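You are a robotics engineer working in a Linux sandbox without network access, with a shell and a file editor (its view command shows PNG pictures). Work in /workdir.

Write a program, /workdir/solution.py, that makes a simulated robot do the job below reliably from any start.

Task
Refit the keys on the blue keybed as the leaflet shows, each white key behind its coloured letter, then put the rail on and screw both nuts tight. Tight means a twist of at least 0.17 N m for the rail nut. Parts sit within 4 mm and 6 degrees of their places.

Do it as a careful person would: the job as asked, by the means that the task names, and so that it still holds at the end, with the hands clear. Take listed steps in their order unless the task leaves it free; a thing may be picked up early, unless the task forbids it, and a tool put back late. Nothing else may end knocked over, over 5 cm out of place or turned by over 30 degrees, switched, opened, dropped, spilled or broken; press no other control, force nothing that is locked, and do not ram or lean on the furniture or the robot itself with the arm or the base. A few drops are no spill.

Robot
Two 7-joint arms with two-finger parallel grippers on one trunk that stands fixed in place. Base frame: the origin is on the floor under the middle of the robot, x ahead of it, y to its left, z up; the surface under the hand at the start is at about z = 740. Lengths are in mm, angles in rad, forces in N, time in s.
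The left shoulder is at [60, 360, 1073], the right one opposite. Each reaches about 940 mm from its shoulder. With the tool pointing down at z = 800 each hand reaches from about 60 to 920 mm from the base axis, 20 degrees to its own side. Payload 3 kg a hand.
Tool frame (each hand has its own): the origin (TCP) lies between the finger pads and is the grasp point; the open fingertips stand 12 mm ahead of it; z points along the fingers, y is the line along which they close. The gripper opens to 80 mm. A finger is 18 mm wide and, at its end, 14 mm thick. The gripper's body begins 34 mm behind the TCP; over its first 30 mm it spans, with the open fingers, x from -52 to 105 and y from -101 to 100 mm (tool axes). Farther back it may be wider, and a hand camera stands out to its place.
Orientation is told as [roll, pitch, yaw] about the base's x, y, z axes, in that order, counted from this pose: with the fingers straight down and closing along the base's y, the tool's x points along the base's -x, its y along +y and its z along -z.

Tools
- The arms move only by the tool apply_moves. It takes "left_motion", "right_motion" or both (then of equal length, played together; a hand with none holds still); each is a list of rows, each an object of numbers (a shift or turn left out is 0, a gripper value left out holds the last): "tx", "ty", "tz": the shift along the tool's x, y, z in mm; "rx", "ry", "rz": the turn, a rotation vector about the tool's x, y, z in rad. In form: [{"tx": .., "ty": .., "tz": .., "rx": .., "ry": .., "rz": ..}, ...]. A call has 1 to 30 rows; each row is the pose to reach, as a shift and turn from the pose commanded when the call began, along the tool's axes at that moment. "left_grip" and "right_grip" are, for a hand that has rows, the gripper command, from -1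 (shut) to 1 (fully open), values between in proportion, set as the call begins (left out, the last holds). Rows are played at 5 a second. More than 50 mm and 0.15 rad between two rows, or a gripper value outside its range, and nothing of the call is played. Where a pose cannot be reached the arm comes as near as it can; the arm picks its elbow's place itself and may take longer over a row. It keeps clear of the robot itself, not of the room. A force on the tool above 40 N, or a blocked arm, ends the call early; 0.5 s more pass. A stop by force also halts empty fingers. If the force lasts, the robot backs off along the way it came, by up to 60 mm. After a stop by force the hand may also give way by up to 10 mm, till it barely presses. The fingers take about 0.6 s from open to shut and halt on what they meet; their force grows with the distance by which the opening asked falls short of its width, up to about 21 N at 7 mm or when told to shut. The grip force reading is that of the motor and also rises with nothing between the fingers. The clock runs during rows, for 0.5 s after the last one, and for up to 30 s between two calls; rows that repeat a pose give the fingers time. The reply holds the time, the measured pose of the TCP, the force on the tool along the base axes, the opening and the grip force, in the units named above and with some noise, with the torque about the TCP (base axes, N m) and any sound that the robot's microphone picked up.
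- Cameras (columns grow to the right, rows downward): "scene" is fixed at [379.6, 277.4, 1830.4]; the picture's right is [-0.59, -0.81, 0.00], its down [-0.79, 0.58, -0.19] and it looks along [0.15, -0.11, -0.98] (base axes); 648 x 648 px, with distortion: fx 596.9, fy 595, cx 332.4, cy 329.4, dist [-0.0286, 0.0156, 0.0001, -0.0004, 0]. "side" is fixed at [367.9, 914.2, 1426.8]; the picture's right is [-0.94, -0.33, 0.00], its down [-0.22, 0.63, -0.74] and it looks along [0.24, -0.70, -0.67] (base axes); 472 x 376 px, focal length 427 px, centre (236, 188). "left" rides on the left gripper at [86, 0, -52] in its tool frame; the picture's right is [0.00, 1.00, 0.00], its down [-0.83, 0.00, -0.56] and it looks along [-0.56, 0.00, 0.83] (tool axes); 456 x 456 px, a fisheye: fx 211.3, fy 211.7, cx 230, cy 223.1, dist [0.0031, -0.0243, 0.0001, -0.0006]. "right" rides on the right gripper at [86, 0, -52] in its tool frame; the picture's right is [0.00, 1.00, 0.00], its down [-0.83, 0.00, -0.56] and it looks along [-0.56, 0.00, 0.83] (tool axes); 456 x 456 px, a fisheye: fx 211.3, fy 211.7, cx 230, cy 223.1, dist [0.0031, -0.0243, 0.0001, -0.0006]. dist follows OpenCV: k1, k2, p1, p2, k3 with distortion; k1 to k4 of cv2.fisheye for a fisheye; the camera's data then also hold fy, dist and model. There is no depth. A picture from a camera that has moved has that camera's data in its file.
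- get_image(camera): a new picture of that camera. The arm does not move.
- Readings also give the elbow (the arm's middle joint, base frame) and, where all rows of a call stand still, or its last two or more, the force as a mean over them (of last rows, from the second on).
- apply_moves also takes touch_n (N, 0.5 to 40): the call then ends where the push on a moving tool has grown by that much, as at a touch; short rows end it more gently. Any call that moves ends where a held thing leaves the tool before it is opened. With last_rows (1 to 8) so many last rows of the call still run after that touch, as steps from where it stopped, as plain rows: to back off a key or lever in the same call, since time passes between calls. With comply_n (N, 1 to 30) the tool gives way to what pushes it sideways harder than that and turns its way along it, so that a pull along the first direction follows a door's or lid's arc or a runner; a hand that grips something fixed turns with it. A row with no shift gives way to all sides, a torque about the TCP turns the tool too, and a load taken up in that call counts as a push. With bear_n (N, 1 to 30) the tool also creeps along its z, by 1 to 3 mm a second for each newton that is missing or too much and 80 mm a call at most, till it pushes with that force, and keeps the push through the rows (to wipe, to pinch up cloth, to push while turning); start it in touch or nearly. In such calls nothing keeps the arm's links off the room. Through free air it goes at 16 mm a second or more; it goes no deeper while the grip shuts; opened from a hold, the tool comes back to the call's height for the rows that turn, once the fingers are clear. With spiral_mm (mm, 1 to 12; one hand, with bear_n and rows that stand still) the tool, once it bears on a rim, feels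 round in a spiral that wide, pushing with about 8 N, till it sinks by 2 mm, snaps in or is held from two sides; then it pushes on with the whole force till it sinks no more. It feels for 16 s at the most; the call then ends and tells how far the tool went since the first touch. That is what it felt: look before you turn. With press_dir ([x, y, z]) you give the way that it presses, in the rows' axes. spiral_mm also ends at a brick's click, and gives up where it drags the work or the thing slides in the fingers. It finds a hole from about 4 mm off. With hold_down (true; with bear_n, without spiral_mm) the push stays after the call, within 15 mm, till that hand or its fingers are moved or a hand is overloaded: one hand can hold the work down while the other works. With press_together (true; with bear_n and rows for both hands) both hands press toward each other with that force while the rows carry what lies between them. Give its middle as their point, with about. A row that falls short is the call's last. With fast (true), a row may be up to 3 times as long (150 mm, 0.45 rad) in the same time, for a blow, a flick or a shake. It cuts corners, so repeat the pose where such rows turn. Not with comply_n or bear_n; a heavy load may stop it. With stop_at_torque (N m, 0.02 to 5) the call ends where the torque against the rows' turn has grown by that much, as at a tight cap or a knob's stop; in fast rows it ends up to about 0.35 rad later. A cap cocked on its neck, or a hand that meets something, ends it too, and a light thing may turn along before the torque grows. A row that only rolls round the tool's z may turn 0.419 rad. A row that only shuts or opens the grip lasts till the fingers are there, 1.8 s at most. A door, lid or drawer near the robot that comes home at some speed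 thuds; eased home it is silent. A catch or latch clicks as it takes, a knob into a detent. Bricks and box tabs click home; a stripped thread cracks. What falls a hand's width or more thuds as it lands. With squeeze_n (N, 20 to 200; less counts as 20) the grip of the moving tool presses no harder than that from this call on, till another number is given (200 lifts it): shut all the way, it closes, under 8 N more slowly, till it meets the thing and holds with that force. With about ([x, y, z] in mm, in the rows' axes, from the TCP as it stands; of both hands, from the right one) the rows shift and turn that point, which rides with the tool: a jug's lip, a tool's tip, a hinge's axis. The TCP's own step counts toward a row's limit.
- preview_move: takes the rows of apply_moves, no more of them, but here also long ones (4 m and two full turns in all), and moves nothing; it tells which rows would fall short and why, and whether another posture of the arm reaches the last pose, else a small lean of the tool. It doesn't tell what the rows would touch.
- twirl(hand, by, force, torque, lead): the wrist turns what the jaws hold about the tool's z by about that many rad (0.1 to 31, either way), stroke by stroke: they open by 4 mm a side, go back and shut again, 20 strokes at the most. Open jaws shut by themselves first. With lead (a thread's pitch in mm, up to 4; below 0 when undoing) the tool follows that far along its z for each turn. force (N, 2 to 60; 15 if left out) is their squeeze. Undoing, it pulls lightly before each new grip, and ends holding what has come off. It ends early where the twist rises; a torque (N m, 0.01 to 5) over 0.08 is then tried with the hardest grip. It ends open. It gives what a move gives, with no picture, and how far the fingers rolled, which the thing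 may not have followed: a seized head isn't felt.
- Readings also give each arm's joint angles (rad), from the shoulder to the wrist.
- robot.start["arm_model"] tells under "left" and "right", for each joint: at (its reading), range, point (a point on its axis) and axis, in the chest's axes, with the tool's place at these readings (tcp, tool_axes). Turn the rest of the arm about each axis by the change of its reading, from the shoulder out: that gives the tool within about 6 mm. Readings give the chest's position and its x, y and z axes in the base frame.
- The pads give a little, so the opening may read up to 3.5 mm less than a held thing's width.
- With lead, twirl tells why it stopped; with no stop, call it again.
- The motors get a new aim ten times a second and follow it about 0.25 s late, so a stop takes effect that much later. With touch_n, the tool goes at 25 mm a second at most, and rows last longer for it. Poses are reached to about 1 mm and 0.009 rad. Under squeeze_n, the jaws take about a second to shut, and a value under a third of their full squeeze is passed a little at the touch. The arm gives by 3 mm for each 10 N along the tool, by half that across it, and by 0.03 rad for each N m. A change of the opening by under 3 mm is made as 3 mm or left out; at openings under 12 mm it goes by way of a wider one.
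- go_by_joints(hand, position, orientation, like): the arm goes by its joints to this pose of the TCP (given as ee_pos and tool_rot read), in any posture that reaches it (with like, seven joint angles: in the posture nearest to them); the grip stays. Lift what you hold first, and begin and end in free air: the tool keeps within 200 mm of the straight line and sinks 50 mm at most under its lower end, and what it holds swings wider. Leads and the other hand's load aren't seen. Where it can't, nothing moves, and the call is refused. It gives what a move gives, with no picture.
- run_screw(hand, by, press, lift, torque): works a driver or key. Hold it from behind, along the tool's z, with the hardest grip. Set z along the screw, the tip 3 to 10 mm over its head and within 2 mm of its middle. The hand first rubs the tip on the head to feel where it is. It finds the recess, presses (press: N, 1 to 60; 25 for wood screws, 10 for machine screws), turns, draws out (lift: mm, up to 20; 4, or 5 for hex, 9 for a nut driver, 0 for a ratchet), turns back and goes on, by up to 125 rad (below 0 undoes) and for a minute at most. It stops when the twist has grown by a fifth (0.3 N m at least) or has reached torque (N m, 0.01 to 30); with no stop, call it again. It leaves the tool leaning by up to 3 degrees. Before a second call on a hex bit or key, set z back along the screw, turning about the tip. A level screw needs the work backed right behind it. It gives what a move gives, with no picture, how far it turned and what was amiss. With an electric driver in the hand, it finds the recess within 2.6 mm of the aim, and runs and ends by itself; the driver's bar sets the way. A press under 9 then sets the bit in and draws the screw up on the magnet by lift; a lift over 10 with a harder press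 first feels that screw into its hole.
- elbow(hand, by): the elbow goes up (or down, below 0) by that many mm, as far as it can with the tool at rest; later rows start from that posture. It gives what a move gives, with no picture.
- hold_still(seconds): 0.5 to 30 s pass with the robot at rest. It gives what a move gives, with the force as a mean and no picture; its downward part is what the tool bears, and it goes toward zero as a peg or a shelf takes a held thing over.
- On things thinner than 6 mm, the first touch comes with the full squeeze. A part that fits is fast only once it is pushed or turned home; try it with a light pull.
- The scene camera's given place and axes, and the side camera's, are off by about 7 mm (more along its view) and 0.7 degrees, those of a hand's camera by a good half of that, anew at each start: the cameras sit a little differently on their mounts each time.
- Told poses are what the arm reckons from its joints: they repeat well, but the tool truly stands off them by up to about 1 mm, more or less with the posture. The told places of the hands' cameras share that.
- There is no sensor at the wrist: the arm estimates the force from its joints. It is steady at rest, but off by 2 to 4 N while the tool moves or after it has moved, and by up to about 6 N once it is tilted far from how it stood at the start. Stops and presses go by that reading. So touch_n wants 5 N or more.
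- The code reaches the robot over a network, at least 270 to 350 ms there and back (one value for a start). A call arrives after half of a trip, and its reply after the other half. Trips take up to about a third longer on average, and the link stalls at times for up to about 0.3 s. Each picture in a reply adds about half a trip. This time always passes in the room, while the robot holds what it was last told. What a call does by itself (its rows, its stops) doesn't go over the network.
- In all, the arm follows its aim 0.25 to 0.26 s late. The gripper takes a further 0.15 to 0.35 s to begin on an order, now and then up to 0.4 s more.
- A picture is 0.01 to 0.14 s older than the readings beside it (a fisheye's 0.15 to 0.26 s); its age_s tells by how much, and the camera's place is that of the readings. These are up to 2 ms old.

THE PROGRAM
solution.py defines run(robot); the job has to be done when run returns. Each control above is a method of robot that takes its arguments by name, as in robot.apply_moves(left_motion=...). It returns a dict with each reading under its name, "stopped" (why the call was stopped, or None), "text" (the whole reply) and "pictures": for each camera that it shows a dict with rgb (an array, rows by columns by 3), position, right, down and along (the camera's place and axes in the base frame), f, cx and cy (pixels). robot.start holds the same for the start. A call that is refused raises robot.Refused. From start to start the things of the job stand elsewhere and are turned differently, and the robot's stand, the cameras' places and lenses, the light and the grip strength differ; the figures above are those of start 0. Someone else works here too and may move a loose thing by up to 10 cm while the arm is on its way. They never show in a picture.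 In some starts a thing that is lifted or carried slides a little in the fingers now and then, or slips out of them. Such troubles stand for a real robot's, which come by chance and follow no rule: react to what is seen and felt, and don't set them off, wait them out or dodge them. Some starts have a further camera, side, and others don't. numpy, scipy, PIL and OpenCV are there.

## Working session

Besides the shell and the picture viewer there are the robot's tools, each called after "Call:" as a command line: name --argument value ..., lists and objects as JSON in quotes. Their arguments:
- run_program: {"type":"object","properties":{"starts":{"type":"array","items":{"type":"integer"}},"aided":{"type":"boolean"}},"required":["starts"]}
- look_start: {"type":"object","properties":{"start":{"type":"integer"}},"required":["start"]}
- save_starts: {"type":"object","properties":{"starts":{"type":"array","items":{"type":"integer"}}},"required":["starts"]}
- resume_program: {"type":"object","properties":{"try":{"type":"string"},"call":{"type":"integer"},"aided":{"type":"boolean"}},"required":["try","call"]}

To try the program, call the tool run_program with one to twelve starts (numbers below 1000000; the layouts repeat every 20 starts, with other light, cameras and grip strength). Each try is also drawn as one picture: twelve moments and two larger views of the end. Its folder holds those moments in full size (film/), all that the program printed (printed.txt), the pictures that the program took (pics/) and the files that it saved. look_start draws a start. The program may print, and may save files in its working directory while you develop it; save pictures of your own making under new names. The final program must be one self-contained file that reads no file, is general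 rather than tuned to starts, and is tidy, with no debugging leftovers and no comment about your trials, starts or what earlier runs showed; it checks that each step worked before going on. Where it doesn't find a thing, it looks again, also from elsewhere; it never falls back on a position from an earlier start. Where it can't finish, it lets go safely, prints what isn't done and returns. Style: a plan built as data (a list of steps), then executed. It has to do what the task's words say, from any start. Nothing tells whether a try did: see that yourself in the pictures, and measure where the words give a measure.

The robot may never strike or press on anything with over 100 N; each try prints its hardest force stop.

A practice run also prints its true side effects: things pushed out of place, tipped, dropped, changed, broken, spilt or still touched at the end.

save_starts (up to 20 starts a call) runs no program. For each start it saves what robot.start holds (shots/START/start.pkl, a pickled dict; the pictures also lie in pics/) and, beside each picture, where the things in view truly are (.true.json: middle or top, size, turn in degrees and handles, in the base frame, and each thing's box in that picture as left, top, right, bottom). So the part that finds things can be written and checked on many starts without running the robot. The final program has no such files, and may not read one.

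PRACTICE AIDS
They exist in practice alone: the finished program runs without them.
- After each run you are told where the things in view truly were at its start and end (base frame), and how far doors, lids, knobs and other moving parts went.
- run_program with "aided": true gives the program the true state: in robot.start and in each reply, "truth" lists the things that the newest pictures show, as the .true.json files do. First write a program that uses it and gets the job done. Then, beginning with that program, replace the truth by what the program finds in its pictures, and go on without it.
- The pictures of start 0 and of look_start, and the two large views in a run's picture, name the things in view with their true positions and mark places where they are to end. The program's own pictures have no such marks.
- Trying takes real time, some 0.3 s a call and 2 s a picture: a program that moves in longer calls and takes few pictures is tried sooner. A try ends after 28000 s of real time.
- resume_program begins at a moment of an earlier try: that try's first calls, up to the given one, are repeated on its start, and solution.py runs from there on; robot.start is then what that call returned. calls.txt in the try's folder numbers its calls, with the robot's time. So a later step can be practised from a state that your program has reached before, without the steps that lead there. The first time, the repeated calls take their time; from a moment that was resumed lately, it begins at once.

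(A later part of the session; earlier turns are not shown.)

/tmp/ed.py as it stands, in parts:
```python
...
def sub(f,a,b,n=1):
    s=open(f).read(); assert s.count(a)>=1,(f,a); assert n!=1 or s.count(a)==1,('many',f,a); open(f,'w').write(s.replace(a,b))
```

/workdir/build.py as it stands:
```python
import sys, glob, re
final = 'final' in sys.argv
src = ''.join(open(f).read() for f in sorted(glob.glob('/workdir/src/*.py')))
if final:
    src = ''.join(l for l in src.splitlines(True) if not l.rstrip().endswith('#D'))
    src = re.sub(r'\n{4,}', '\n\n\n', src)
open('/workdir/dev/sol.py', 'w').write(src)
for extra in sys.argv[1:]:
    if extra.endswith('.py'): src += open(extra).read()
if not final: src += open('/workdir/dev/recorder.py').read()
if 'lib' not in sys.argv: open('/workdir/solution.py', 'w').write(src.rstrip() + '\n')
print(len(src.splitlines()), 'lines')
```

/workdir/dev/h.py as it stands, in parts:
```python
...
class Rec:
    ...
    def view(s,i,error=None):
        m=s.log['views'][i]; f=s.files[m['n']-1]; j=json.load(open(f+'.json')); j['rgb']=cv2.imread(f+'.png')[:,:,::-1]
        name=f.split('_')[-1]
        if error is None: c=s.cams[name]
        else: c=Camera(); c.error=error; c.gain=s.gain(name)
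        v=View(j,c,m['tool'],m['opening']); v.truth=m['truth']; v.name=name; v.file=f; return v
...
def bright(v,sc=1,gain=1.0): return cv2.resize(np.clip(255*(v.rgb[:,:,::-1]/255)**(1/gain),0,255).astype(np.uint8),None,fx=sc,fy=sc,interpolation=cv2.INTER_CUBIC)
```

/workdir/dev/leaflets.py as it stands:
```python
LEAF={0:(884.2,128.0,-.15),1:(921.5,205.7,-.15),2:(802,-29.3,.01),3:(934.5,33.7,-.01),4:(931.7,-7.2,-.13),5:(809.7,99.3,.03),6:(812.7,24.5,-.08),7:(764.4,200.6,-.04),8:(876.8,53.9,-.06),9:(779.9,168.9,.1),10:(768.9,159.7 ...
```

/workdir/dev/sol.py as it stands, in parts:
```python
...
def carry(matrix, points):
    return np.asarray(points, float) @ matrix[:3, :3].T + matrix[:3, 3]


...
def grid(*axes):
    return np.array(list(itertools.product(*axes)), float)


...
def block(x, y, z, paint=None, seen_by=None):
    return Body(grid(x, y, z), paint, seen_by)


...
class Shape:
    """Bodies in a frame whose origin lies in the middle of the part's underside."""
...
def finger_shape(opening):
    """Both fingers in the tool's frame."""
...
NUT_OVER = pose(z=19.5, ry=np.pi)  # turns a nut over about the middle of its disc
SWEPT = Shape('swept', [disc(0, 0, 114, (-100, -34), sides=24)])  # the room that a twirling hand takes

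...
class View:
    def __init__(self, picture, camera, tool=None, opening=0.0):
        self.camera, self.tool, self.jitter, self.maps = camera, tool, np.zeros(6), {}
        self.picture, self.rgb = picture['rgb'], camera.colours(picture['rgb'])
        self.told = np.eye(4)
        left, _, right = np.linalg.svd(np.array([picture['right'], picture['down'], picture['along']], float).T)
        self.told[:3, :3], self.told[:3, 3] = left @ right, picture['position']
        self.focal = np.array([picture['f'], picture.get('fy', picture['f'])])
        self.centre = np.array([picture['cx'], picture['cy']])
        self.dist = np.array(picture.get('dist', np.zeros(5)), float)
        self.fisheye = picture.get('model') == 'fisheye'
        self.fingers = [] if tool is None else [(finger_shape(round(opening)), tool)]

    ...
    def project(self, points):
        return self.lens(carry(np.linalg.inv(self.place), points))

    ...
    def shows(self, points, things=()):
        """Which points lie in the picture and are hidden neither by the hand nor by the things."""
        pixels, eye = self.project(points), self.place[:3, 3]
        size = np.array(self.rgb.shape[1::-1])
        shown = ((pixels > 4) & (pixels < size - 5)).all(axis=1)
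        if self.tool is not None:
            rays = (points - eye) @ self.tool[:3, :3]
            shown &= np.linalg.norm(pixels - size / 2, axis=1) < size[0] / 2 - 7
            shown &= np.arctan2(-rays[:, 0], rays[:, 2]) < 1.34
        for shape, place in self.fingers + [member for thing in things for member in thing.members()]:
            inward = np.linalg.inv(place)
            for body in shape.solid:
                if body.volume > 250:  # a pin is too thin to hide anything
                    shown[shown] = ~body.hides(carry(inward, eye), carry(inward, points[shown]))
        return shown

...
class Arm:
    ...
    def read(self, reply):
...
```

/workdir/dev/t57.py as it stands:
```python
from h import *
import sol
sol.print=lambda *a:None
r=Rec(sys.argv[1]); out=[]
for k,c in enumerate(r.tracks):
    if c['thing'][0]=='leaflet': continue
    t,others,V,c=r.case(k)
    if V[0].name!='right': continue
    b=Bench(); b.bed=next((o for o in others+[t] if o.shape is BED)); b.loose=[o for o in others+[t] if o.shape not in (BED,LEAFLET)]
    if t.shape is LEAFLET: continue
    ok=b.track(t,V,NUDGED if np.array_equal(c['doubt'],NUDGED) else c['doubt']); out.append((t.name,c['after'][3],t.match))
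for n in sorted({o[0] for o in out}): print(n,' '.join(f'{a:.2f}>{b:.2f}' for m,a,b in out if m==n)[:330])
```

View /workdir/v/a.png

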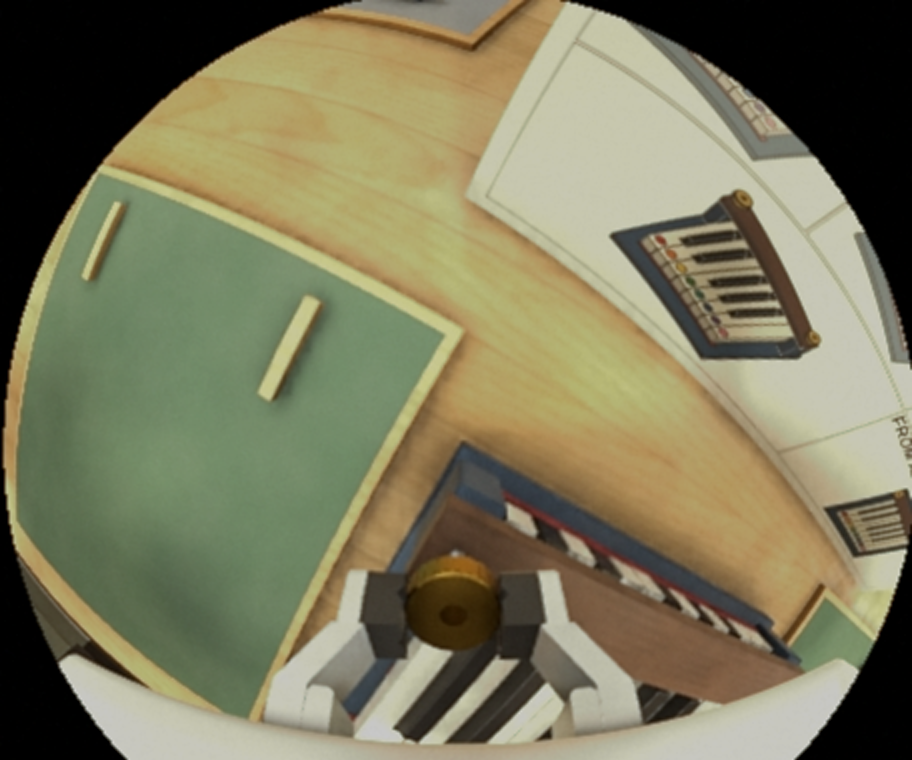

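```bash
cd /workdir; cp dev/sol.py /tmp/sol_old.py; python3 - <<'E'
exec(open('/tmp/ed.py').read())
b,c='src/b_shapes.py','src/c_vision.py'
sub(b,'''SWEPT = Shape(''','''PALM = Shape('palm', [block((-52, 12), (-400, 400), (-100, -34))])  # what the gripper's body hides from its camera
SWEPT = Shape(''')
sub(c,'''        self.fingers = [] if tool is None else [(finger_shape(round(opening)), tool)]''','''        self.hand = [] if tool is None else [(finger_shape(round(opening)), tool), (PALM, tool)]''')
sub(c,'''            rays = (points - eye) @ self.tool[:3, :3]
''','')
sub(c,'''            shown &= np.arctan2(-rays[:, 0], rays[:, 2]) < 1.34
''','')
sub(c,"in self.fingers + [member","in self.hand + [member")
E
python3 build.py lib; cd dev; cat > t59.py <<'E'
from h import *
ims=[]
for run,i in (('031_start304',62),('032_start306',60),('031_start307',40)):
    r=Rec(run); v=r.view(i,r.log['views'][i]['error'])
    g=grid(np.arange(-1.4,1.41,.02),np.arange(-1.4,1.41,.02)); a=np.linalg.norm(g,axis=1); g=g[a<1.3]; a=a[a<1.3]+1e-9
    P=carry(v.place,300*np.c_[g*(np.sin(a)/a)[:,None],np.cos(a)]); s=v.shows(P); im=bright(v,1)
    for p in v.project(P[s]).round().astype(int): im[p[1],p[0]]=(0,0,255)
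    ims.append(im)
cv2.imwrite('/workdir/v/a.png',np.hstack(ims))
E
python3 t59.py; python3 t57.py 032_start306 | head -1
```

```text
2017 lines
bed 0.77>0.77 0.77>0.77 0.78>0.78 0.74>0.74 0.89>0.89 0.79>0.79 0.84>0.84 0.82>0.82 0.84>0.84 0.84>0.84 0.48>0.55 0.52>0.59 0.72>0.72 0.72>0.72 0.80>0.80
```

View /workdir/v/a.png

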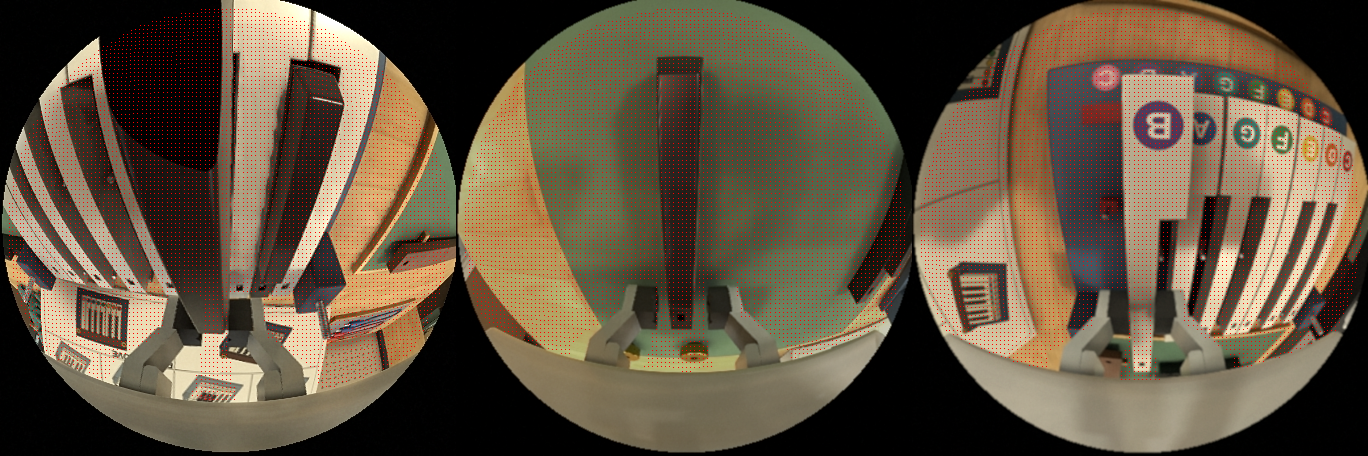

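```bash
cd /workdir; python3 build.py lib; cd dev; (python3 mock.py "range(0,10)" > /tmp/m_a.txt 2>&1 &) ; timeout 550 python3 mock.py "range(10,20)" > /tmp/m_b.txt 2>&1; sleep 15; tail -n 14 /tmp/m_a.txt | cut -c1-220; tail -n 14 /tmp/m_b.txt | cut -c1-220
```

```text
2017 lines
0  OK seated 16 clock 916 calls 342 pics 90 carries 17 spare 14 cpu 16 [] []
1  OK seated 16 clock 954 calls 373 pics 98 carries 20 spare 13 cpu 16 [] []
2  OK seated 16 clock 893 calls 328 pics 87 carries 16 spare 24 cpu 15 [] []
3  OK seated 16 clock 948 calls 352 pics 92 carries 18 spare 13 cpu 16 [] []
4  OK seated 16 clock 981 calls 367 pics 94 carries 19 spare 13 cpu 17 [] []
5  OK seated 16 clock 901 calls 340 pics 90 carries 17 spare 28 cpu 15 [] []
6  OK seated 16 clock 862 calls 322 pics 87 carries 16 spare 38 cpu 14 [] []
7  OK seated 16 clock 896 calls 321 pics 87 carries 16 spare 26 cpu 15 [] []
8  OK seated 16 clock 886 calls 326 pics 87 carries 16 spare 14 cpu 16 [] []
9  OK seated 16 clock 837 calls 317 pics 87 carries 16 spare 39 cpu 14 [] []
10  OK seated 16 clock 854 calls 320 pics 87 carries 16 spare 20 cpu 14 [] []
11  OK seated 16 clock 823 calls 314 pics 87 carries 16 spare 22 cpu 13 [] []
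12  OK seated 16 clock 851 calls 322 pics 87 carries 16 spare 43 cpu 13 [] []
13  OK seated 16 clock 1021 calls 376 pics 95 carries 19 spare 18 cpu 18 [] []
14  OK seated 16 clock 912 calls 341 pics 90 carries 17 spare 16 cpu 15 [] []
15  OK seated 16 clock 934 calls 351 pics 92 carries 18 spare 23 cpu 16 [] []
16  OK seated 16 clock 845 calls 319 pics 87 carries 16 spare 46 cpu 14 [] []
17  OK seated 16 clock 910 calls 340 pics 90 carries 17 spare 17 cpu 15 [] []
18  OK seated 16 clock 852 calls 320 pics 87 carries 16 spare 14 cpu 14 [] []
19  OK seated 16 clock 857 calls 322 pics 87 carries 16 spare 21 cpu 14 [] []
```

```bash
cd /workdir/dev; timeout 550 python3 t56.py new "(0,0,0)" 031_start306 030_start263 2>&1 | tail -n 30 | cut -c1-220
```

```text
031_start306 [0.89 0.89 0.88] bed True 0.8 missing [] wrong [] least [(0.72, 'nut'), (0.8, 'black'), (0.8, 'black')]
030_start263 [1.07 1.15 1.14] bed True 0.81 missing [] wrong [] least [(0.81, 'black'), (0.89, 'black'), (0.89, 'black')]
```

```bash
cd /workdir; cp solution.py /tmp/solution_032_dev.py; python3 build.py final; wc -l solution.py; awk 'length>120' solution.py; grep -n "print(\|#D\|open(\|truth\|import " solution.py; python3 -m py_compile solution.py && echo compiled; python3 -m pyflakes solution.py 2>&1 | head
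```

```text
1920 lines
1920 solution.py
6:import functools
7:import itertools
8:from collections import namedtuple
10:import cv2
11:import numpy as np
12:from scipy import ndimage
13:from scipy.spatial import ConvexHull
14:from scipy.spatial.transform import Rotation
1885:                print(f'{step.title}: {trouble}')
1896:                    print(f'clear the hands: {trouble}')
1920:    print('Not done: ' + '; '.join(left) if left else 'Done.')
compiled
python3.13: No module named pyflakes
```

```bash
cd /workdir; rm -rf src_033; cp -r src src_033; cp solution.py /workdir/dev/solution_033_final.py; md5sum solution.py; free -m | head -2; df -h /workdir | tail -1
```

```text
693b5ae8bcb2ee3e9c5434e5313df9ec  solution.py
               total        used        free      shared  buff/cache   available
Mem:            3984         363        3376          13         490        3620
/dev/vda        252G  5.4G   76G   7% /
```

Call:
run_program --starts '[314,315,316,317,318,319,320,321]' --aided false

```text
start 314: the program ran to its end; ended at 1226 s after 466 calls; force stops 0; side effects: none; picture: runs/033_start314/film.png
truly, at the start (base frame, mm): blue keybed middle [704.0, 35.0, 781.0], turned -90.0 degrees; red dot key middle [598.0, -225.0, 759.0], turned -90.0 degrees; black key middle [643.0, 420.0, 764.0], turned -87.0 degrees; orange dot key middle [620.0, 371.0, 759.0], turned -87.0 degrees; black key middle [624.0, -178.0, 764.0], turned -90.0 degrees; yellow dot key middle [629.0, 230.0, 759.0], turned -87.0 degrees; green dot key middle [586.0, -372.0, 759.0], turned -75.0 degrees; black key middle [652.0, 279.0, 764.0], turned -87.0 degrees; teal dot key middle [614.0, 465.0, 759.0], turned -87.0 degrees; black key middle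 [625.0, -319.0, 764.0], turned -90.0 degrees; blue dot key middle [598.0, -131.0, 759.0], turned -90.0 degrees; black key middle [770.0, -202.0, 764.0], turned 91.0 degrees; purple dot key middle [599.0, -272.0, 759.0], turned -90.0 degrees; pink dot key middle [623.0, 324.0, 759.0], turned -87.0 degrees; key rail middle [781.0, 357.0, 763.0], turned -87.0 degrees; rail nut middle [759.0, -308.0, 756.0], turned -90.0 degrees
truly, at the end (base frame, mm): blue keybed middle [704.0, 34.0, 781.0], turned -90.0 degrees; red dot key middle [711.0, 117.0, 777.0], turned -90.0 degrees; black key middle [737.0, 107.0, 782.0], turned -90.0 degrees; orange dot key middle [711.0, 93.0, 777.0], turned -90.0 degrees; black key middle [737.0, 38.0, 782.0], turned -90.0 degrees; yellow dot key middle [711.0, 70.0, 777.0], turned -90.0 degrees; green dot key middle [711.0, 46.0, 777.0], turned -90.0 degrees; black key middle [738.0, 79.0, 782.0], turned -90.0 degrees; teal dot key middle [711.0, 23.0, 777.0], turned -90.0 degrees; black key middle [739.0, 11.0, 782.0], turned -90.0 degrees; blue dot key middle [711.0, -1.0, 777.0], turned -90.0 degrees; black key middle [739.0, -16.0, 782.0], turned -90.0 degrees; purple dot key middle [711.0, -24.0, 777.0], turned -90.0 degrees; pink dot key middle [712.0, -48.0, 777.0], turned -90.0 degrees; key rail middle [787.0, 34.0, 805.0], turned -90.0 degrees; rail nut middle [786.0, 143.0, 818.0], turned -58.0 degrees
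fit the white key G: the part slipped out of the fingers
put the right nut on: the part slipped out of the fingers
Done.

start 315: the program ran to its end; ended at 1125 s after 436 calls; force stops 0; side effects: none; picture: runs/033_start315/film.png
truly, at the start (base frame, mm): blue keybed middle [692.0, 101.0, 781.0], turned -88.0 degrees; red dot key middle [620.0, -177.0, 759.0], turned -90.0 degrees; black key middle [617.0, 474.0, 764.0], turned -87.0 degrees; orange dot key middle [594.0, 426.0, 759.0], turned -87.0 degrees; black key middle [646.0, -130.0, 764.0], turned -90.0 degrees; yellow dot key middle [600.0, 285.0, 759.0], turned -87.0 degrees; green dot key middle [620.0, -317.0, 759.0], turned -90.0 degrees; black key middle [624.0, 334.0, 764.0], turned -87.0 degrees; teal dot key middle [589.0, 520.0, 759.0], turned -87.0 degrees; black key middle [646.0, -271.0, 764.0], turned -90.0 degrees; blue dot key middle [620.0, -83.0, 759.0], turned -90.0 degrees; black key middle [780.0, -144.0, 764.0], turned 0.0 degrees; purple dot key middle [620.0, -224.0, 759.0], turned -90.0 degrees; pink dot key middle [596.0, 379.0, 759.0], turned -87.0 degrees; key rail middle [754.0, 410.0, 763.0], turned -87.0 degrees; rail nut middle [780.0, -260.0, 756.0], turned -90.0 degrees
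truly, at the end (base frame, mm): blue keybed middle [684.0, 98.0, 781.0], turned -92.0 degrees; red dot key middle [694.0, 180.0, 777.0], turned -92.0 degrees; black key middle [721.0, 169.0, 782.0], turned -92.0 degrees; orange dot key middle [694.0, 156.0, 777.0], turned -92.0 degrees; black key middle [718.0, 100.0, 782.0], turned -92.0 degrees; yellow dot key middle [694.0, 133.0, 777.0], turned -92.0 degrees; green dot key middle [693.0, 109.0, 777.0], turned -92.0 degrees; black key middle [720.0, 141.0, 782.0], turned -92.0 degrees; teal dot key middle [692.0, 85.0, 777.0], turned -92.0 degrees; black key middle [716.0, 46.0, 782.0], turned -92.0 degrees; blue dot key middle [691.0, 62.0, 777.0], turned -92.0 degrees; black key middle [717.0, 73.0, 782.0], turned -92.0 degrees; purple dot key middle [690.0, 39.0, 777.0], turned -92.0 degrees; pink dot key middle [689.0, 16.0, 777.0], turned -92.0 degrees; key rail middle [767.0, 94.0, 805.0], turned -92.0 degrees; rail nut middle [771.0, 203.0, 818.0], turned 3.0 degrees
fit the white key A: the part slipped out of the fingers
Done.

start 316: the program ran to its end; ended at 990 s after 378 calls; force stops 0; side effects: none; picture: runs/033_start316/film.png
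truly, at the start (base frame, mm): blue keybed middle [555.0, 59.0, 781.0], turned -95.0 degrees; red dot key middle [520.0, -227.0, 759.0], turned -90.0 degrees; black key middle [540.0, 427.0, 764.0], turned -89.0 degrees; orange dot key middle [515.0, 380.0, 759.0], turned -89.0 degrees; black key middle [546.0, -180.0, 764.0], turned -90.0 degrees; yellow dot key middle [518.0, 239.0, 759.0], turned -89.0 degrees; green dot key middle [520.0, -367.0, 759.0], turned -90.0 degrees; black key middle [543.0, 286.0, 764.0], turned -89.0 degrees; teal dot key middle [513.0, 474.0, 759.0], turned -89.0 degrees; black key middle [546.0, -321.0, 764.0], turned -90.0 degrees; blue dot key middle [520.0, -133.0, 759.0], turned -90.0 degrees; black key middle [680.0, -194.0, 764.0], turned 0.0 degrees; purple dot key middle [520.0, -274.0, 759.0], turned -90.0 degrees; pink dot key middle [516.0, 333.0, 759.0], turned -89.0 degrees; key rail middle [675.0, 360.0, 763.0], turned -89.0 degrees; rail nut middle [680.0, -310.0, 756.0], turned -90.0 degrees
truly, at the end (base frame, mm): blue keybed middle [556.0, 60.0, 781.0], turned -95.0 degrees; red dot key middle [571.0, 141.0, 777.0], turned -95.0 degrees; black key middle [596.0, 129.0, 782.0], turned -95.0 degrees; orange dot key middle [569.0, 118.0, 777.0], turned -95.0 degrees; black key middle [589.0, 60.0, 782.0], turned -95.0 degrees; yellow dot key middle [567.0, 94.0, 777.0], turned -95.0 degrees; green dot key middle [565.0, 71.0, 777.0], turned -95.0 degrees; black key middle [593.0, 102.0, 782.0], turned -95.0 degrees; teal dot key middle [562.0, 48.0, 777.0], turned -95.0 degrees; black key middle [585.0, 7.0, 782.0], turned -95.0 degrees; blue dot key middle [561.0, 24.0, 777.0], turned -95.0 degrees; black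 key middle [588.0, 33.0, 782.0], turned -95.0 degrees; purple dot key middle [559.0, 1.0, 777.0], turned -95.0 degrees; pink dot key middle [557.0, -23.0, 777.0], turned -95.0 degrees; key rail middle [638.0, 52.0, 805.0], turned -95.0 degrees; rail nut middle [629.0, -55.0, 818.0], turned 143.0 degrees
Done.

start 317: the program ran to its end; ended at 1112 s after 426 calls; force stops 0; side effects: none; picture: runs/033_start317/film.png
truly, at the start (base frame, mm): blue keybed middle [676.0, 100.0, 781.0], turned -87.0 degrees; red dot key middle [620.0, -177.0, 759.0], turned -90.0 degrees; black key middle [646.0, 471.0, 764.0], turned -90.0 degrees; orange dot key middle [620.0, 424.0, 759.0], turned -90.0 degrees; black key middle [646.0, -130.0, 764.0], turned -90.0 degrees; yellow dot key middle [620.0, 283.0, 759.0], turned -90.0 degrees; green dot key middle [620.0, -317.0, 759.0], turned -90.0 degrees; black key middle [646.0, 330.0, 764.0], turned -90.0 degrees; teal dot key middle [620.0, 518.0, 759.0], turned -90.0 degrees; black key middle [646.0, -271.0, 764.0], turned -90.0 degrees; blue dot key middle [620.0, -83.0, 759.0], turned -90.0 degrees; black key middle [780.0, -144.0, 764.0], turned 0.0 degrees; purple dot key middle [620.0, -224.0, 759.0], turned -90.0 degrees; pink dot key middle [602.0, 372.0, 759.0], turned 82.0 degrees; key rail middle [780.0, 400.0, 763.0], turned -90.0 degrees; rail nut middle [780.0, -260.0, 756.0], turned -90.0 degrees
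truly, at the end (base frame, mm): blue keybed middle [673.0, 97.0, 781.0], turned -89.0 degrees; red dot key middle [678.0, 180.0, 777.0], turned -89.0 degrees; black key middle [705.0, 171.0, 782.0], turned -89.0 degrees; orange dot key middle [679.0, 156.0, 777.0], turned -89.0 degrees; black key middle [706.0, 102.0, 782.0], turned -89.0 degrees; yellow dot key middle [680.0, 133.0, 777.0], turned -89.0 degrees; green dot key middle [680.0, 109.0, 777.0], turned -89.0 degrees; black key middle [706.0, 143.0, 782.0], turned -89.0 degrees; teal dot key middle [681.0, 86.0, 777.0], turned -89.0 degrees; black key middle [708.0, 48.0, 782.0], turned -88.0 degrees; blue dot key middle [681.0, 62.0, 777.0], turned -89.0 degrees; black key middle [708.0, 75.0, 782.0], turned -89.0 degrees; purple dot key middle [682.0, 39.0, 777.0], turned -89.0 degrees; pink dot key middle [683.0, 15.0, 777.0], turned -89.0 degrees; key rail middle [755.0, 100.0, 805.0], turned -89.0 degrees; rail nut middle [753.0, 207.0, 818.0], turned -13.0 degrees
fit the white key F: the part is not between the fingers
Done.

start 318: the program ran to its end; ended at 1007 s after 373 calls; force stops 0; side effects: none; picture: runs/033_start318/film.png
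truly, at the start (base frame, mm): blue keybed middle [602.0, 150.0, 781.0], turned -92.0 degrees; red dot key middle [521.0, -131.0, 759.0], turned -94.0 degrees; black key middle [532.0, 526.0, 764.0], turned -90.0 degrees; orange dot key middle [506.0, 479.0, 759.0], turned -90.0 degrees; black key middle [550.0, -86.0, 764.0], turned -94.0 degrees; yellow dot key middle [505.0, 338.0, 759.0], turned -90.0 degrees; green dot key middle [510.0, -271.0, 759.0], turned -94.0 degrees; black key middle [531.0, 385.0, 764.0], turned -90.0 degrees; teal dot key middle [506.0, 573.0, 759.0], turned -90.0 degrees; black key middle [540.0, -226.0, 764.0], turned -94.0 degrees; blue dot key middle [528.0, -37.0, 759.0], turned -94.0 degrees; black key middle [683.0, -110.0, 764.0], turned -4.0 degrees; purple dot key middle [517.0, -178.0, 759.0], turned -94.0 degrees; pink dot key middle [505.0, 432.0, 759.0], turned -90.0 degrees; key rail middle [666.0, 455.0, 763.0], turned -90.0 degrees; rail nut middle [674.0, -226.0, 756.0], turned -94.0 degrees
truly, at the end (base frame, mm): blue keybed middle [601.0, 150.0, 781.0], turned -92.0 degrees; red dot key middle [611.0, 232.0, 777.0], turned -92.0 degrees; black key middle [636.0, 222.0, 782.0], turned -91.0 degrees; orange dot key middle [610.0, 208.0, 777.0], turned -92.0 degrees; black key middle [634.0, 153.0, 782.0], turned -92.0 degrees; yellow dot key middle [610.0, 185.0, 777.0], turned -92.0 degrees; green dot key middle [608.0, 162.0, 777.0], turned -92.0 degrees; black key middle [636.0, 194.0, 782.0], turned -92.0 degrees; teal dot key middle [608.0, 138.0, 777.0], turned -91.0 degrees; black key middle [632.0, 99.0, 782.0], turned -92.0 degrees; blue dot key middle [607.0, 115.0, 777.0], turned -92.0 degrees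; black key middle [635.0, 125.0, 782.0], turned -91.0 degrees; purple dot key middle [606.0, 91.0, 777.0], turned -92.0 degrees; pink dot key middle [605.0, 68.0, 777.0], turned -92.0 degrees; key rail middle [683.0, 147.0, 805.0], turned -92.0 degrees; rail nut middle [687.0, 256.0, 818.0], turned 119.0 degrees
Done.

start 319: the program ran to its end; ended at 992 s after 377 calls; force stops 0; side effects: none; picture: runs/033_start319/film.png
truly, at the start (base frame, mm): blue keybed middle [600.0, 150.0, 781.0], turned -97.0 degrees; red dot key middle [514.0, -130.0, 759.0], turned -91.0 degrees; black key middle [546.0, 521.0, 764.0], turned -90.0 degrees; orange dot key middle [520.0, 474.0, 759.0], turned -90.0 degrees; black key middle [541.0, -84.0, 764.0], turned -91.0 degrees; yellow dot key middle [520.0, 333.0, 759.0], turned -90.0 degrees; green dot key middle [500.0, -286.0, 759.0], turned -113.0 degrees; black key middle [546.0, 380.0, 764.0], turned -90.0 degrees; teal dot key middle [520.0, 568.0, 759.0], turned -90.0 degrees; black key middle [538.0, -225.0, 764.0], turned -91.0 degrees; blue dot key middle [515.0, -36.0, 759.0], turned -91.0 degrees; black key middle [674.0, -101.0, 764.0], turned -1.0 degrees; purple dot key middle [513.0, -177.0, 759.0], turned -91.0 degrees; pink dot key middle [520.0, 427.0, 759.0], turned -90.0 degrees; key rail middle [680.0, 450.0, 763.0], turned -90.0 degrees; rail nut middle [672.0, -217.0, 756.0], turned -91.0 degrees
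truly, at the end (base frame, mm): blue keybed middle [601.0, 149.0, 781.0], turned -97.0 degrees; red dot key middle [618.0, 230.0, 777.0], turned -97.0 degrees; black key middle [644.0, 217.0, 782.0], turned -97.0 degrees; orange dot key middle [615.0, 207.0, 777.0], turned -97.0 degrees; black key middle [635.0, 148.0, 782.0], turned -97.0 degrees; yellow dot key middle [613.0, 183.0, 777.0], turned -97.0 degrees; green dot key middle [610.0, 160.0, 777.0], turned -98.0 degrees; black key middle [640.0, 190.0, 782.0], turned -97.0 degrees; teal dot key middle [606.0, 136.0, 777.0], turned -97.0 degrees; black key middle [628.0, 95.0, 782.0], turned -97.0 degrees; blue dot key middle [603.0, 113.0, 777.0], turned -97.0 degrees; black key middle [631.0, 122.0, 782.0], turned -97.0 degrees; purple dot key middle [601.0, 90.0, 777.0], turned -97.0 degrees; pink dot key middle [598.0, 66.0, 777.0], turned -97.0 degrees; key rail middle [682.0, 139.0, 805.0], turned -97.0 degrees; rail nut middle [696.0, 246.0, 818.0], turned 114.0 degrees
Done.

start 320: the program ran to its end; ended at 1095 s after 415 calls; force stops 0; side effects: none; picture: runs/033_start320/film.png
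truly, at the start (base frame, mm): blue keybed middle [689.0, 142.0, 781.0], turned -94.0 degrees; red dot key middle [620.0, -127.0, 759.0], turned -90.0 degrees; black key middle [631.0, 516.0, 764.0], turned -91.0 degrees; orange dot key middle [604.0, 470.0, 759.0], turned -91.0 degrees; black key middle [646.0, -80.0, 764.0], turned -90.0 degrees; yellow dot key middle [600.0, 329.0, 759.0], turned -91.0 degrees; green dot key middle [620.0, -267.0, 759.0], turned -90.0 degrees; black key middle [627.0, 375.0, 764.0], turned -91.0 degrees; teal dot key middle [640.0, 581.0, 759.0], turned -90.0 degrees; black key middle [646.0, -221.0, 764.0], turned -90.0 degrees; blue dot key middle [643.0, -31.0, 759.0], turned 85.0 degrees; black key middle [780.0, -94.0, 764.0], turned 0.0 degrees; purple dot key middle [609.0, -168.0, 759.0], turned 88.0 degrees; pink dot key middle [602.0, 423.0, 759.0], turned -91.0 degrees; key rail middle [763.0, 443.0, 763.0], turned -91.0 degrees; rail nut middle [780.0, -210.0, 756.0], turned -90.0 degrees
truly, at the end (base frame, mm): blue keybed middle [690.0, 142.0, 781.0], turned -93.0 degrees; red dot key middle [701.0, 224.0, 777.0], turned -93.0 degrees; black key middle [727.0, 213.0, 782.0], turned -93.0 degrees; orange dot key middle [700.0, 200.0, 777.0], turned -93.0 degrees; black key middle [723.0, 144.0, 782.0], turned -93.0 degrees; yellow dot key middle [699.0, 177.0, 777.0], turned -93.0 degrees; green dot key middle [699.0, 153.0, 777.0], turned -93.0 degrees; black key middle [726.0, 185.0, 782.0], turned -93.0 degrees; teal dot key middle [697.0, 130.0, 777.0], turned -93.0 degrees; black key middle [721.0, 90.0, 782.0], turned -93.0 degrees; blue dot key middle [695.0, 107.0, 777.0], turned -93.0 degrees;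 black key middle [721.0, 117.0, 782.0], turned -93.0 degrees; purple dot key middle [694.0, 83.0, 777.0], turned -93.0 degrees; pink dot key middle [693.0, 60.0, 777.0], turned -93.0 degrees; key rail middle [773.0, 138.0, 805.0], turned -93.0 degrees; rail nut middle [778.0, 245.0, 818.0], turned 2.0 degrees
Done.

start 321: the program ran to its end; ended at 1179 s after 479 calls; force stops 0; side effects: none; picture: runs/033_start321/film.png
truly, at the start (base frame, mm): blue keybed middle [749.0, 195.0, 781.0], turned -95.0 degrees; red dot key middle [670.0, -77.0, 759.0], turned -90.0 degrees; black key middle [671.0, 578.0, 764.0], turned -88.0 degrees; orange dot key middle [647.0, 531.0, 759.0], turned -88.0 degrees; black key middle [696.0, -30.0, 764.0], turned -90.0 degrees; yellow dot key middle [651.0, 390.0, 759.0], turned -88.0 degrees; green dot key middle [670.0, -218.0, 759.0], turned -90.0 degrees; black key middle [675.0, 437.0, 764.0], turned -88.0 degrees; teal dot key middle [644.0, 625.0, 759.0], turned -88.0 degrees; black key middle [696.0, -171.0, 764.0], turned -90.0 degrees; blue dot key middle [670.0, 17.0, 759.0], turned -90.0 degrees; black key middle [830.0, -44.0, 764.0], turned 0.0 degrees; purple dot key middle [670.0, -124.0, 759.0], turned -90.0 degrees; pink dot key middle [648.0, 484.0, 759.0], turned -88.0 degrees; key rail middle [807.0, 512.0, 763.0], turned -88.0 degrees; rail nut middle [830.0, -160.0, 756.0], turned -90.0 degrees
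truly, at the end (base frame, mm): blue keybed middle [732.0, 196.0, 781.0], turned -101.0 degrees; red dot key middle [755.0, 275.0, 777.0], turned -101.0 degrees; black key middle [780.0, 260.0, 782.0], turned -101.0 degrees; orange dot key middle [751.0, 252.0, 777.0], turned -101.0 degrees; black key middle [765.0, 192.0, 782.0], turned -101.0 degrees; yellow dot key middle [746.0, 229.0, 777.0], turned -101.0 degrees; green dot key middle [742.0, 206.0, 777.0], turned -101.0 degrees; black key middle [773.0, 233.0, 782.0], turned -101.0 degrees; teal dot key middle [737.0, 183.0, 777.0], turned -101.0 degrees; black key middle [756.0, 140.0, 782.0], turned -101.0 degrees; blue dot key middle [732.0, 159.0, 777.0], turned -101.0 degrees; black key middle [760.0, 166.0, 782.0], turned -101.0 degrees; purple dot key middle [728.0, 137.0, 777.0], turned -101.0 degrees; pink dot key middle [724.0, 114.0, 777.0], turned -101.0 degrees; key rail middle [813.0, 179.0, 805.0], turned -101.0 degrees; rail nut middle [834.0, 285.0, 818.0], turned -89.0 degrees
fit the white key E: the part slipped out of the fingers
put the right nut on: the part slipped out of the fingers
Done.
```

View /workdir/runs/033_start321/film.png

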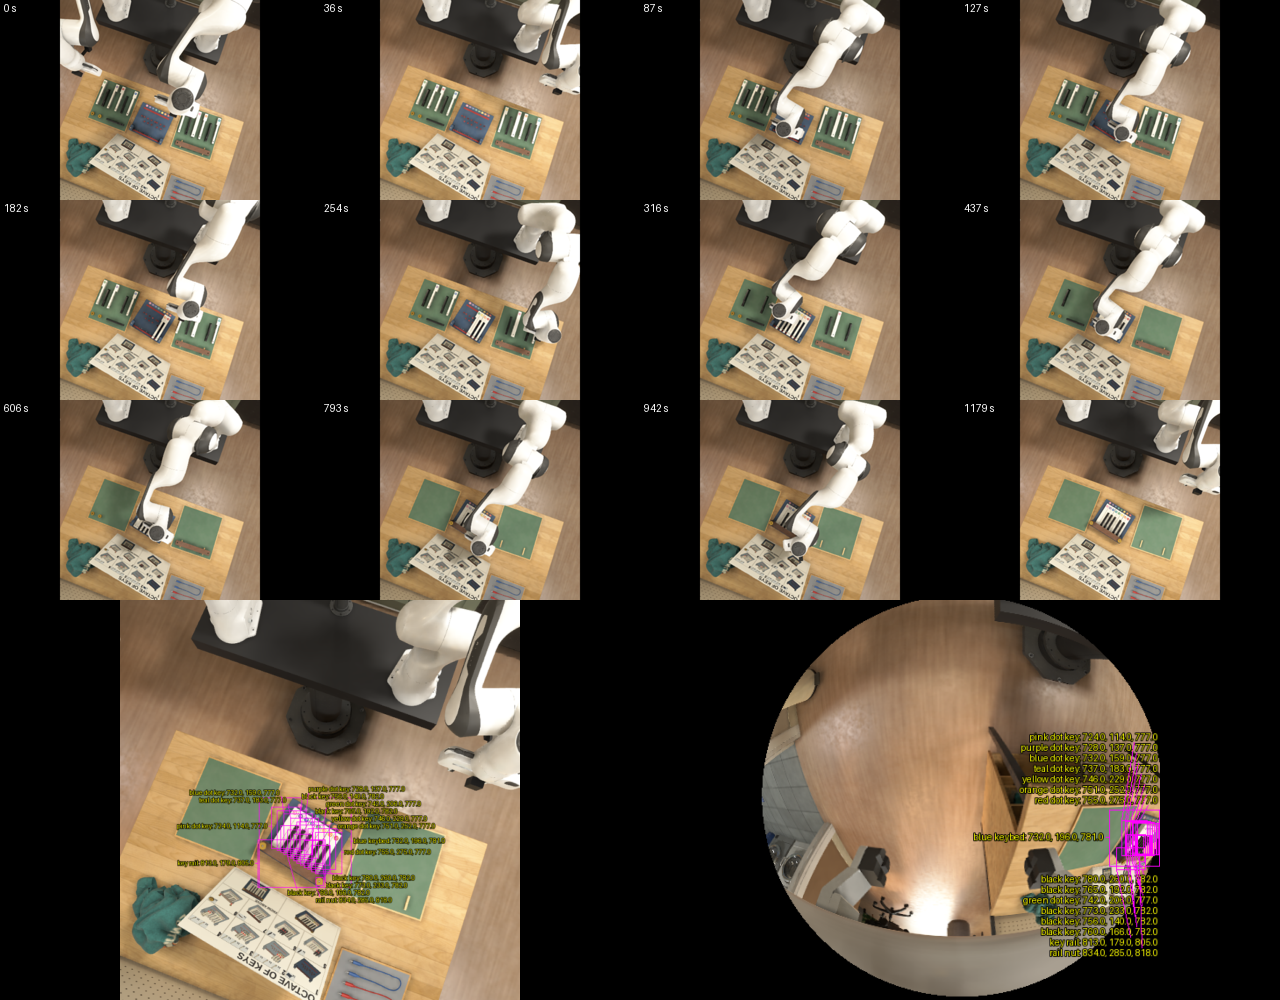

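View /workdir/runs/033_start314/film.png

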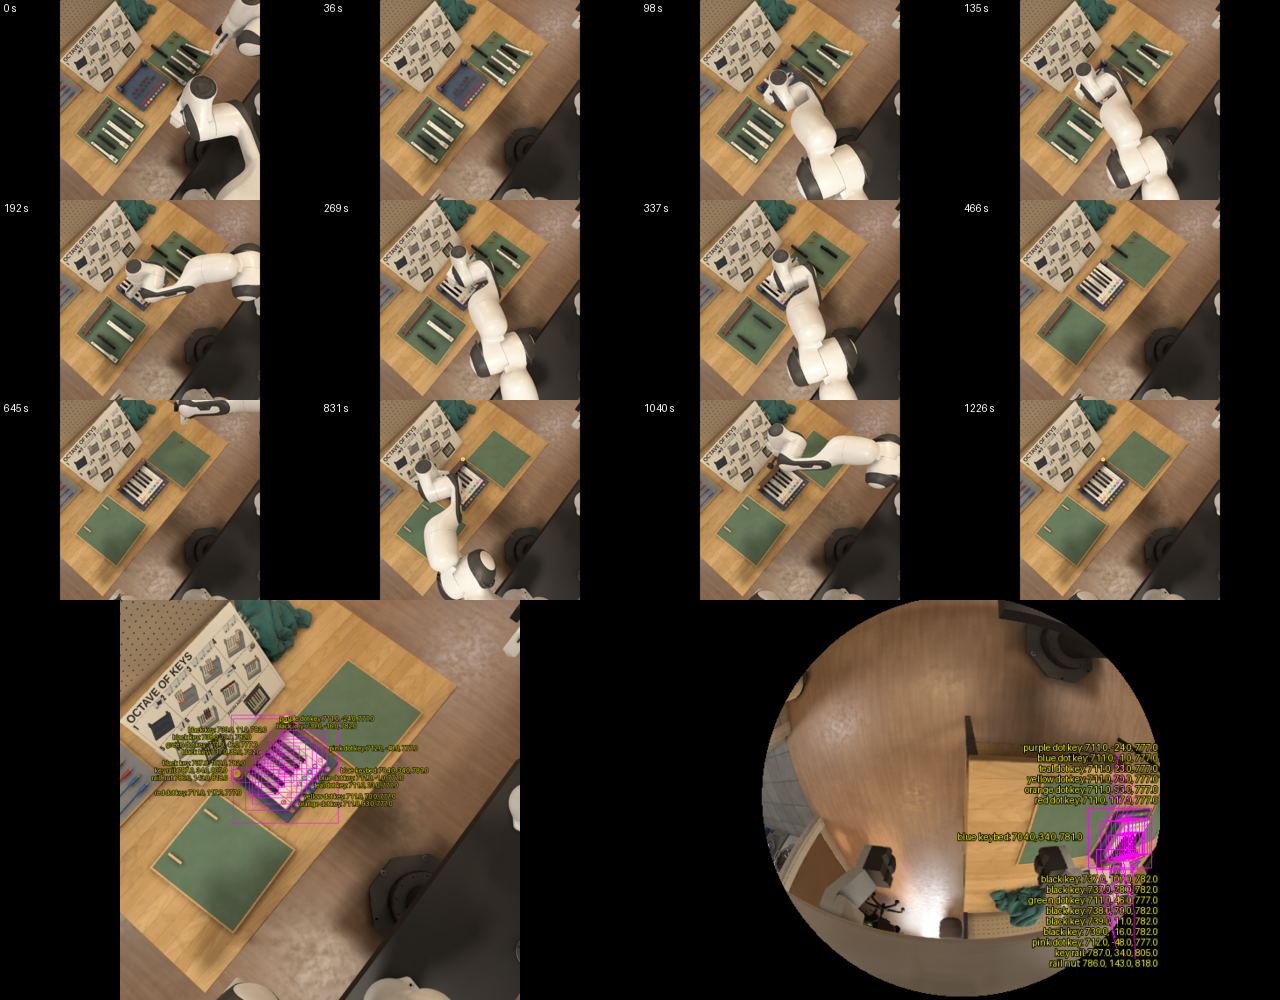

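```bash
cd /workdir; ls runs/033_start321 runs/033_start321/film; tail -n 40 runs/033_start321/calls.txt | cut -c1-260; grep -n "def tighten" -A75 solution.py
```

```text
runs/033_start321:
calls.txt
film
film.png
pics
printed.txt
solution.py

runs/033_start321/film:
00_0s.png
01_36s.png
02_87s.png
03_127s.png
04_182s.png
05_254s.png
06_316s.png
07_437s.png
08_606s.png
09_793s.png
10_942s.png
11_1179s.png
440 954.5 s apply_moves
441 955.7 s apply_moves
442 957.0 s apply_moves
443 958.2 s apply_moves
444 959.9 s apply_moves
445 971.6 s twirl
446 972.9 s apply_moves
447 974.9 s apply_moves
448 975.2 s get_image
449 977.9 s apply_moves
450 979.2 s apply_moves
451 980.4 s apply_moves
452 981.7 s apply_moves
453 983.3 s apply_moves
454 1046.0 s twirl
455 1049.9 s apply_moves
456 1051.1 s apply_moves
457 1055.6 s apply_moves
458 1055.9 s get_image
459 1058.6 s apply_moves
460 1059.9 s apply_moves
461 1061.2 s apply_moves
462 1062.4 s apply_moves
463 1064.1 s apply_moves
464 1134.8 s twirl
465 1136.0 s apply_moves
466 1141.1 s apply_moves
467 1141.4 s get_image
468 1143.5 s apply_moves
469 1144.8 s apply_moves
470 1146.0 s apply_moves
471 1147.2 s apply_moves
472 1148.8 s apply_moves
473 1164.3 s twirl
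474 1165.6 s apply_moves
475 1169.8 s apply_moves
476 1170.2 s get_image
477 1172.8 s apply_moves
478 1173.1 s get_image
479 1178.7 s apply_moves
1826:    def tighten(self, name):
1827-        """Run a nut down, pull it up as hard as the fingers can, and make sure that it resists enough."""
1828-        arms = sorted(self.arms, key=lambda arm: (-min(arm.spare(self.over_stud(arm, name)), 40), arm.parked))
1829-        arms = [arm for arm in arms if arm.spare(self.over_stud(arm, name)) > SPARE] or arms[:1]
1830-        arm, (running, final, proof) = arms[self.attempt % len(arms)], NUT_TORQUES
1831-        self.doubted = self.bench.bed.place[:3, 3]
1832-        height, resisted = self.see_nut(arm, name), False
1833-        for _ in range(5):
1834-            way = 2 * np.pi * np.clip(height, 0, THREAD_LENGTH) / THREAD_PITCH
1835-            resisted = self.twirl(arm, name, min(way + 4, 20), running)
1836-            before, height = height, self.see_nut(arm, name)
1837-            if height < 1.5 and (resisted or before - height < 0.5):
1838-                break
1839-        else:
1840-            raise Trouble('the nut does not go down its thread')
1841-        if not (self.twirl(arm, name, 2, final) or resisted or self.twirl(arm, name, 3, proof)):
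1842-            raise Trouble('the nut does not resist enough')
1843-
1844-    # -- running the plan
1845-
1846-    def recover(self):
1847-        """After trouble: get the hands free and look again where things are in doubt."""
1848-        for arm in self.arms:
1849-            if arm.has_lost():
1850-                self.doubted, arm.held = arm.held.place[:3, 3], None
1851-        for arm in sorted(self.arms, key=lambda arm: arm.held is not None):
1852-            if arm.held:
1853-                self.park(self.other(arm))
1854-                self.put_down(arm)
1855-                self.doubted = self.bench.bed.place[:3, 3]
1856-            elif arm.tangled:
1857-                self.park(arm)
1858-        if self.doubted is not None:
1859-            self.look_again(None if self.doubted is EVERYWHERE else self.doubted)
1860-
1861-    def is_done(self, step):
1862-        if step.action is Job.fit_part:
1863-            return step.part in self.bench.fitted
1864-        return step in self.done
1865-
1866-    def execute(self, plan):
1867-        """Always take the first step that is not done, so that a part which has come off is put back."""
1868-        tries, troubled = dict.fromkeys(plan, 0), False
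1869-        while True:
1870-            step = next((step for step in plan if not self.is_done(step)), None)
1871-            if step is None or tries[step] == 10:
1872-                return
1873-            self.attempt, tries[step] = tries[step], tries[step] + 1
1874-            self.bench.lenience = 0.02 * max(0, self.attempt - 2)
1875-            try:
1876-                if troubled:
1877-                    self.recover()
1878-                    troubled = False
1879-                    if step is not next((step for step in plan if not self.is_done(step)), None):
1880-                        continue
1881-                self.doubted = None
1882-                step.action(self, step.part)
1883-                self.done = set(plan[:plan.index(step) + 1])
1884-            except (Trouble, self.robot.Refused) as trouble:
1885-                print(f'{step.title}: {trouble}')
1886-                troubled = True
1887-
1888-    def clear_hands(self):
1889-        """Set down what is still held and take both arms out of the way."""
1890-        for arm in sorted(self.arms, key=lambda arm: arm.held is not None):
1891-            for action in (self.put_down,) * (arm.held is not None) + (self.park,):
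1892-                try:
1893-                    action(arm)
1894-                except (Trouble, self.robot.Refused) as trouble:
1895-                    arm.held = None
1896-                    print(f'clear the hands: {trouble}')
1897-
1898-
1899-Step = namedtuple('Step', 'title action part')
1900-PLAN = [
1901-    Step('find the keybed and the parts', Job.survey, None),
```

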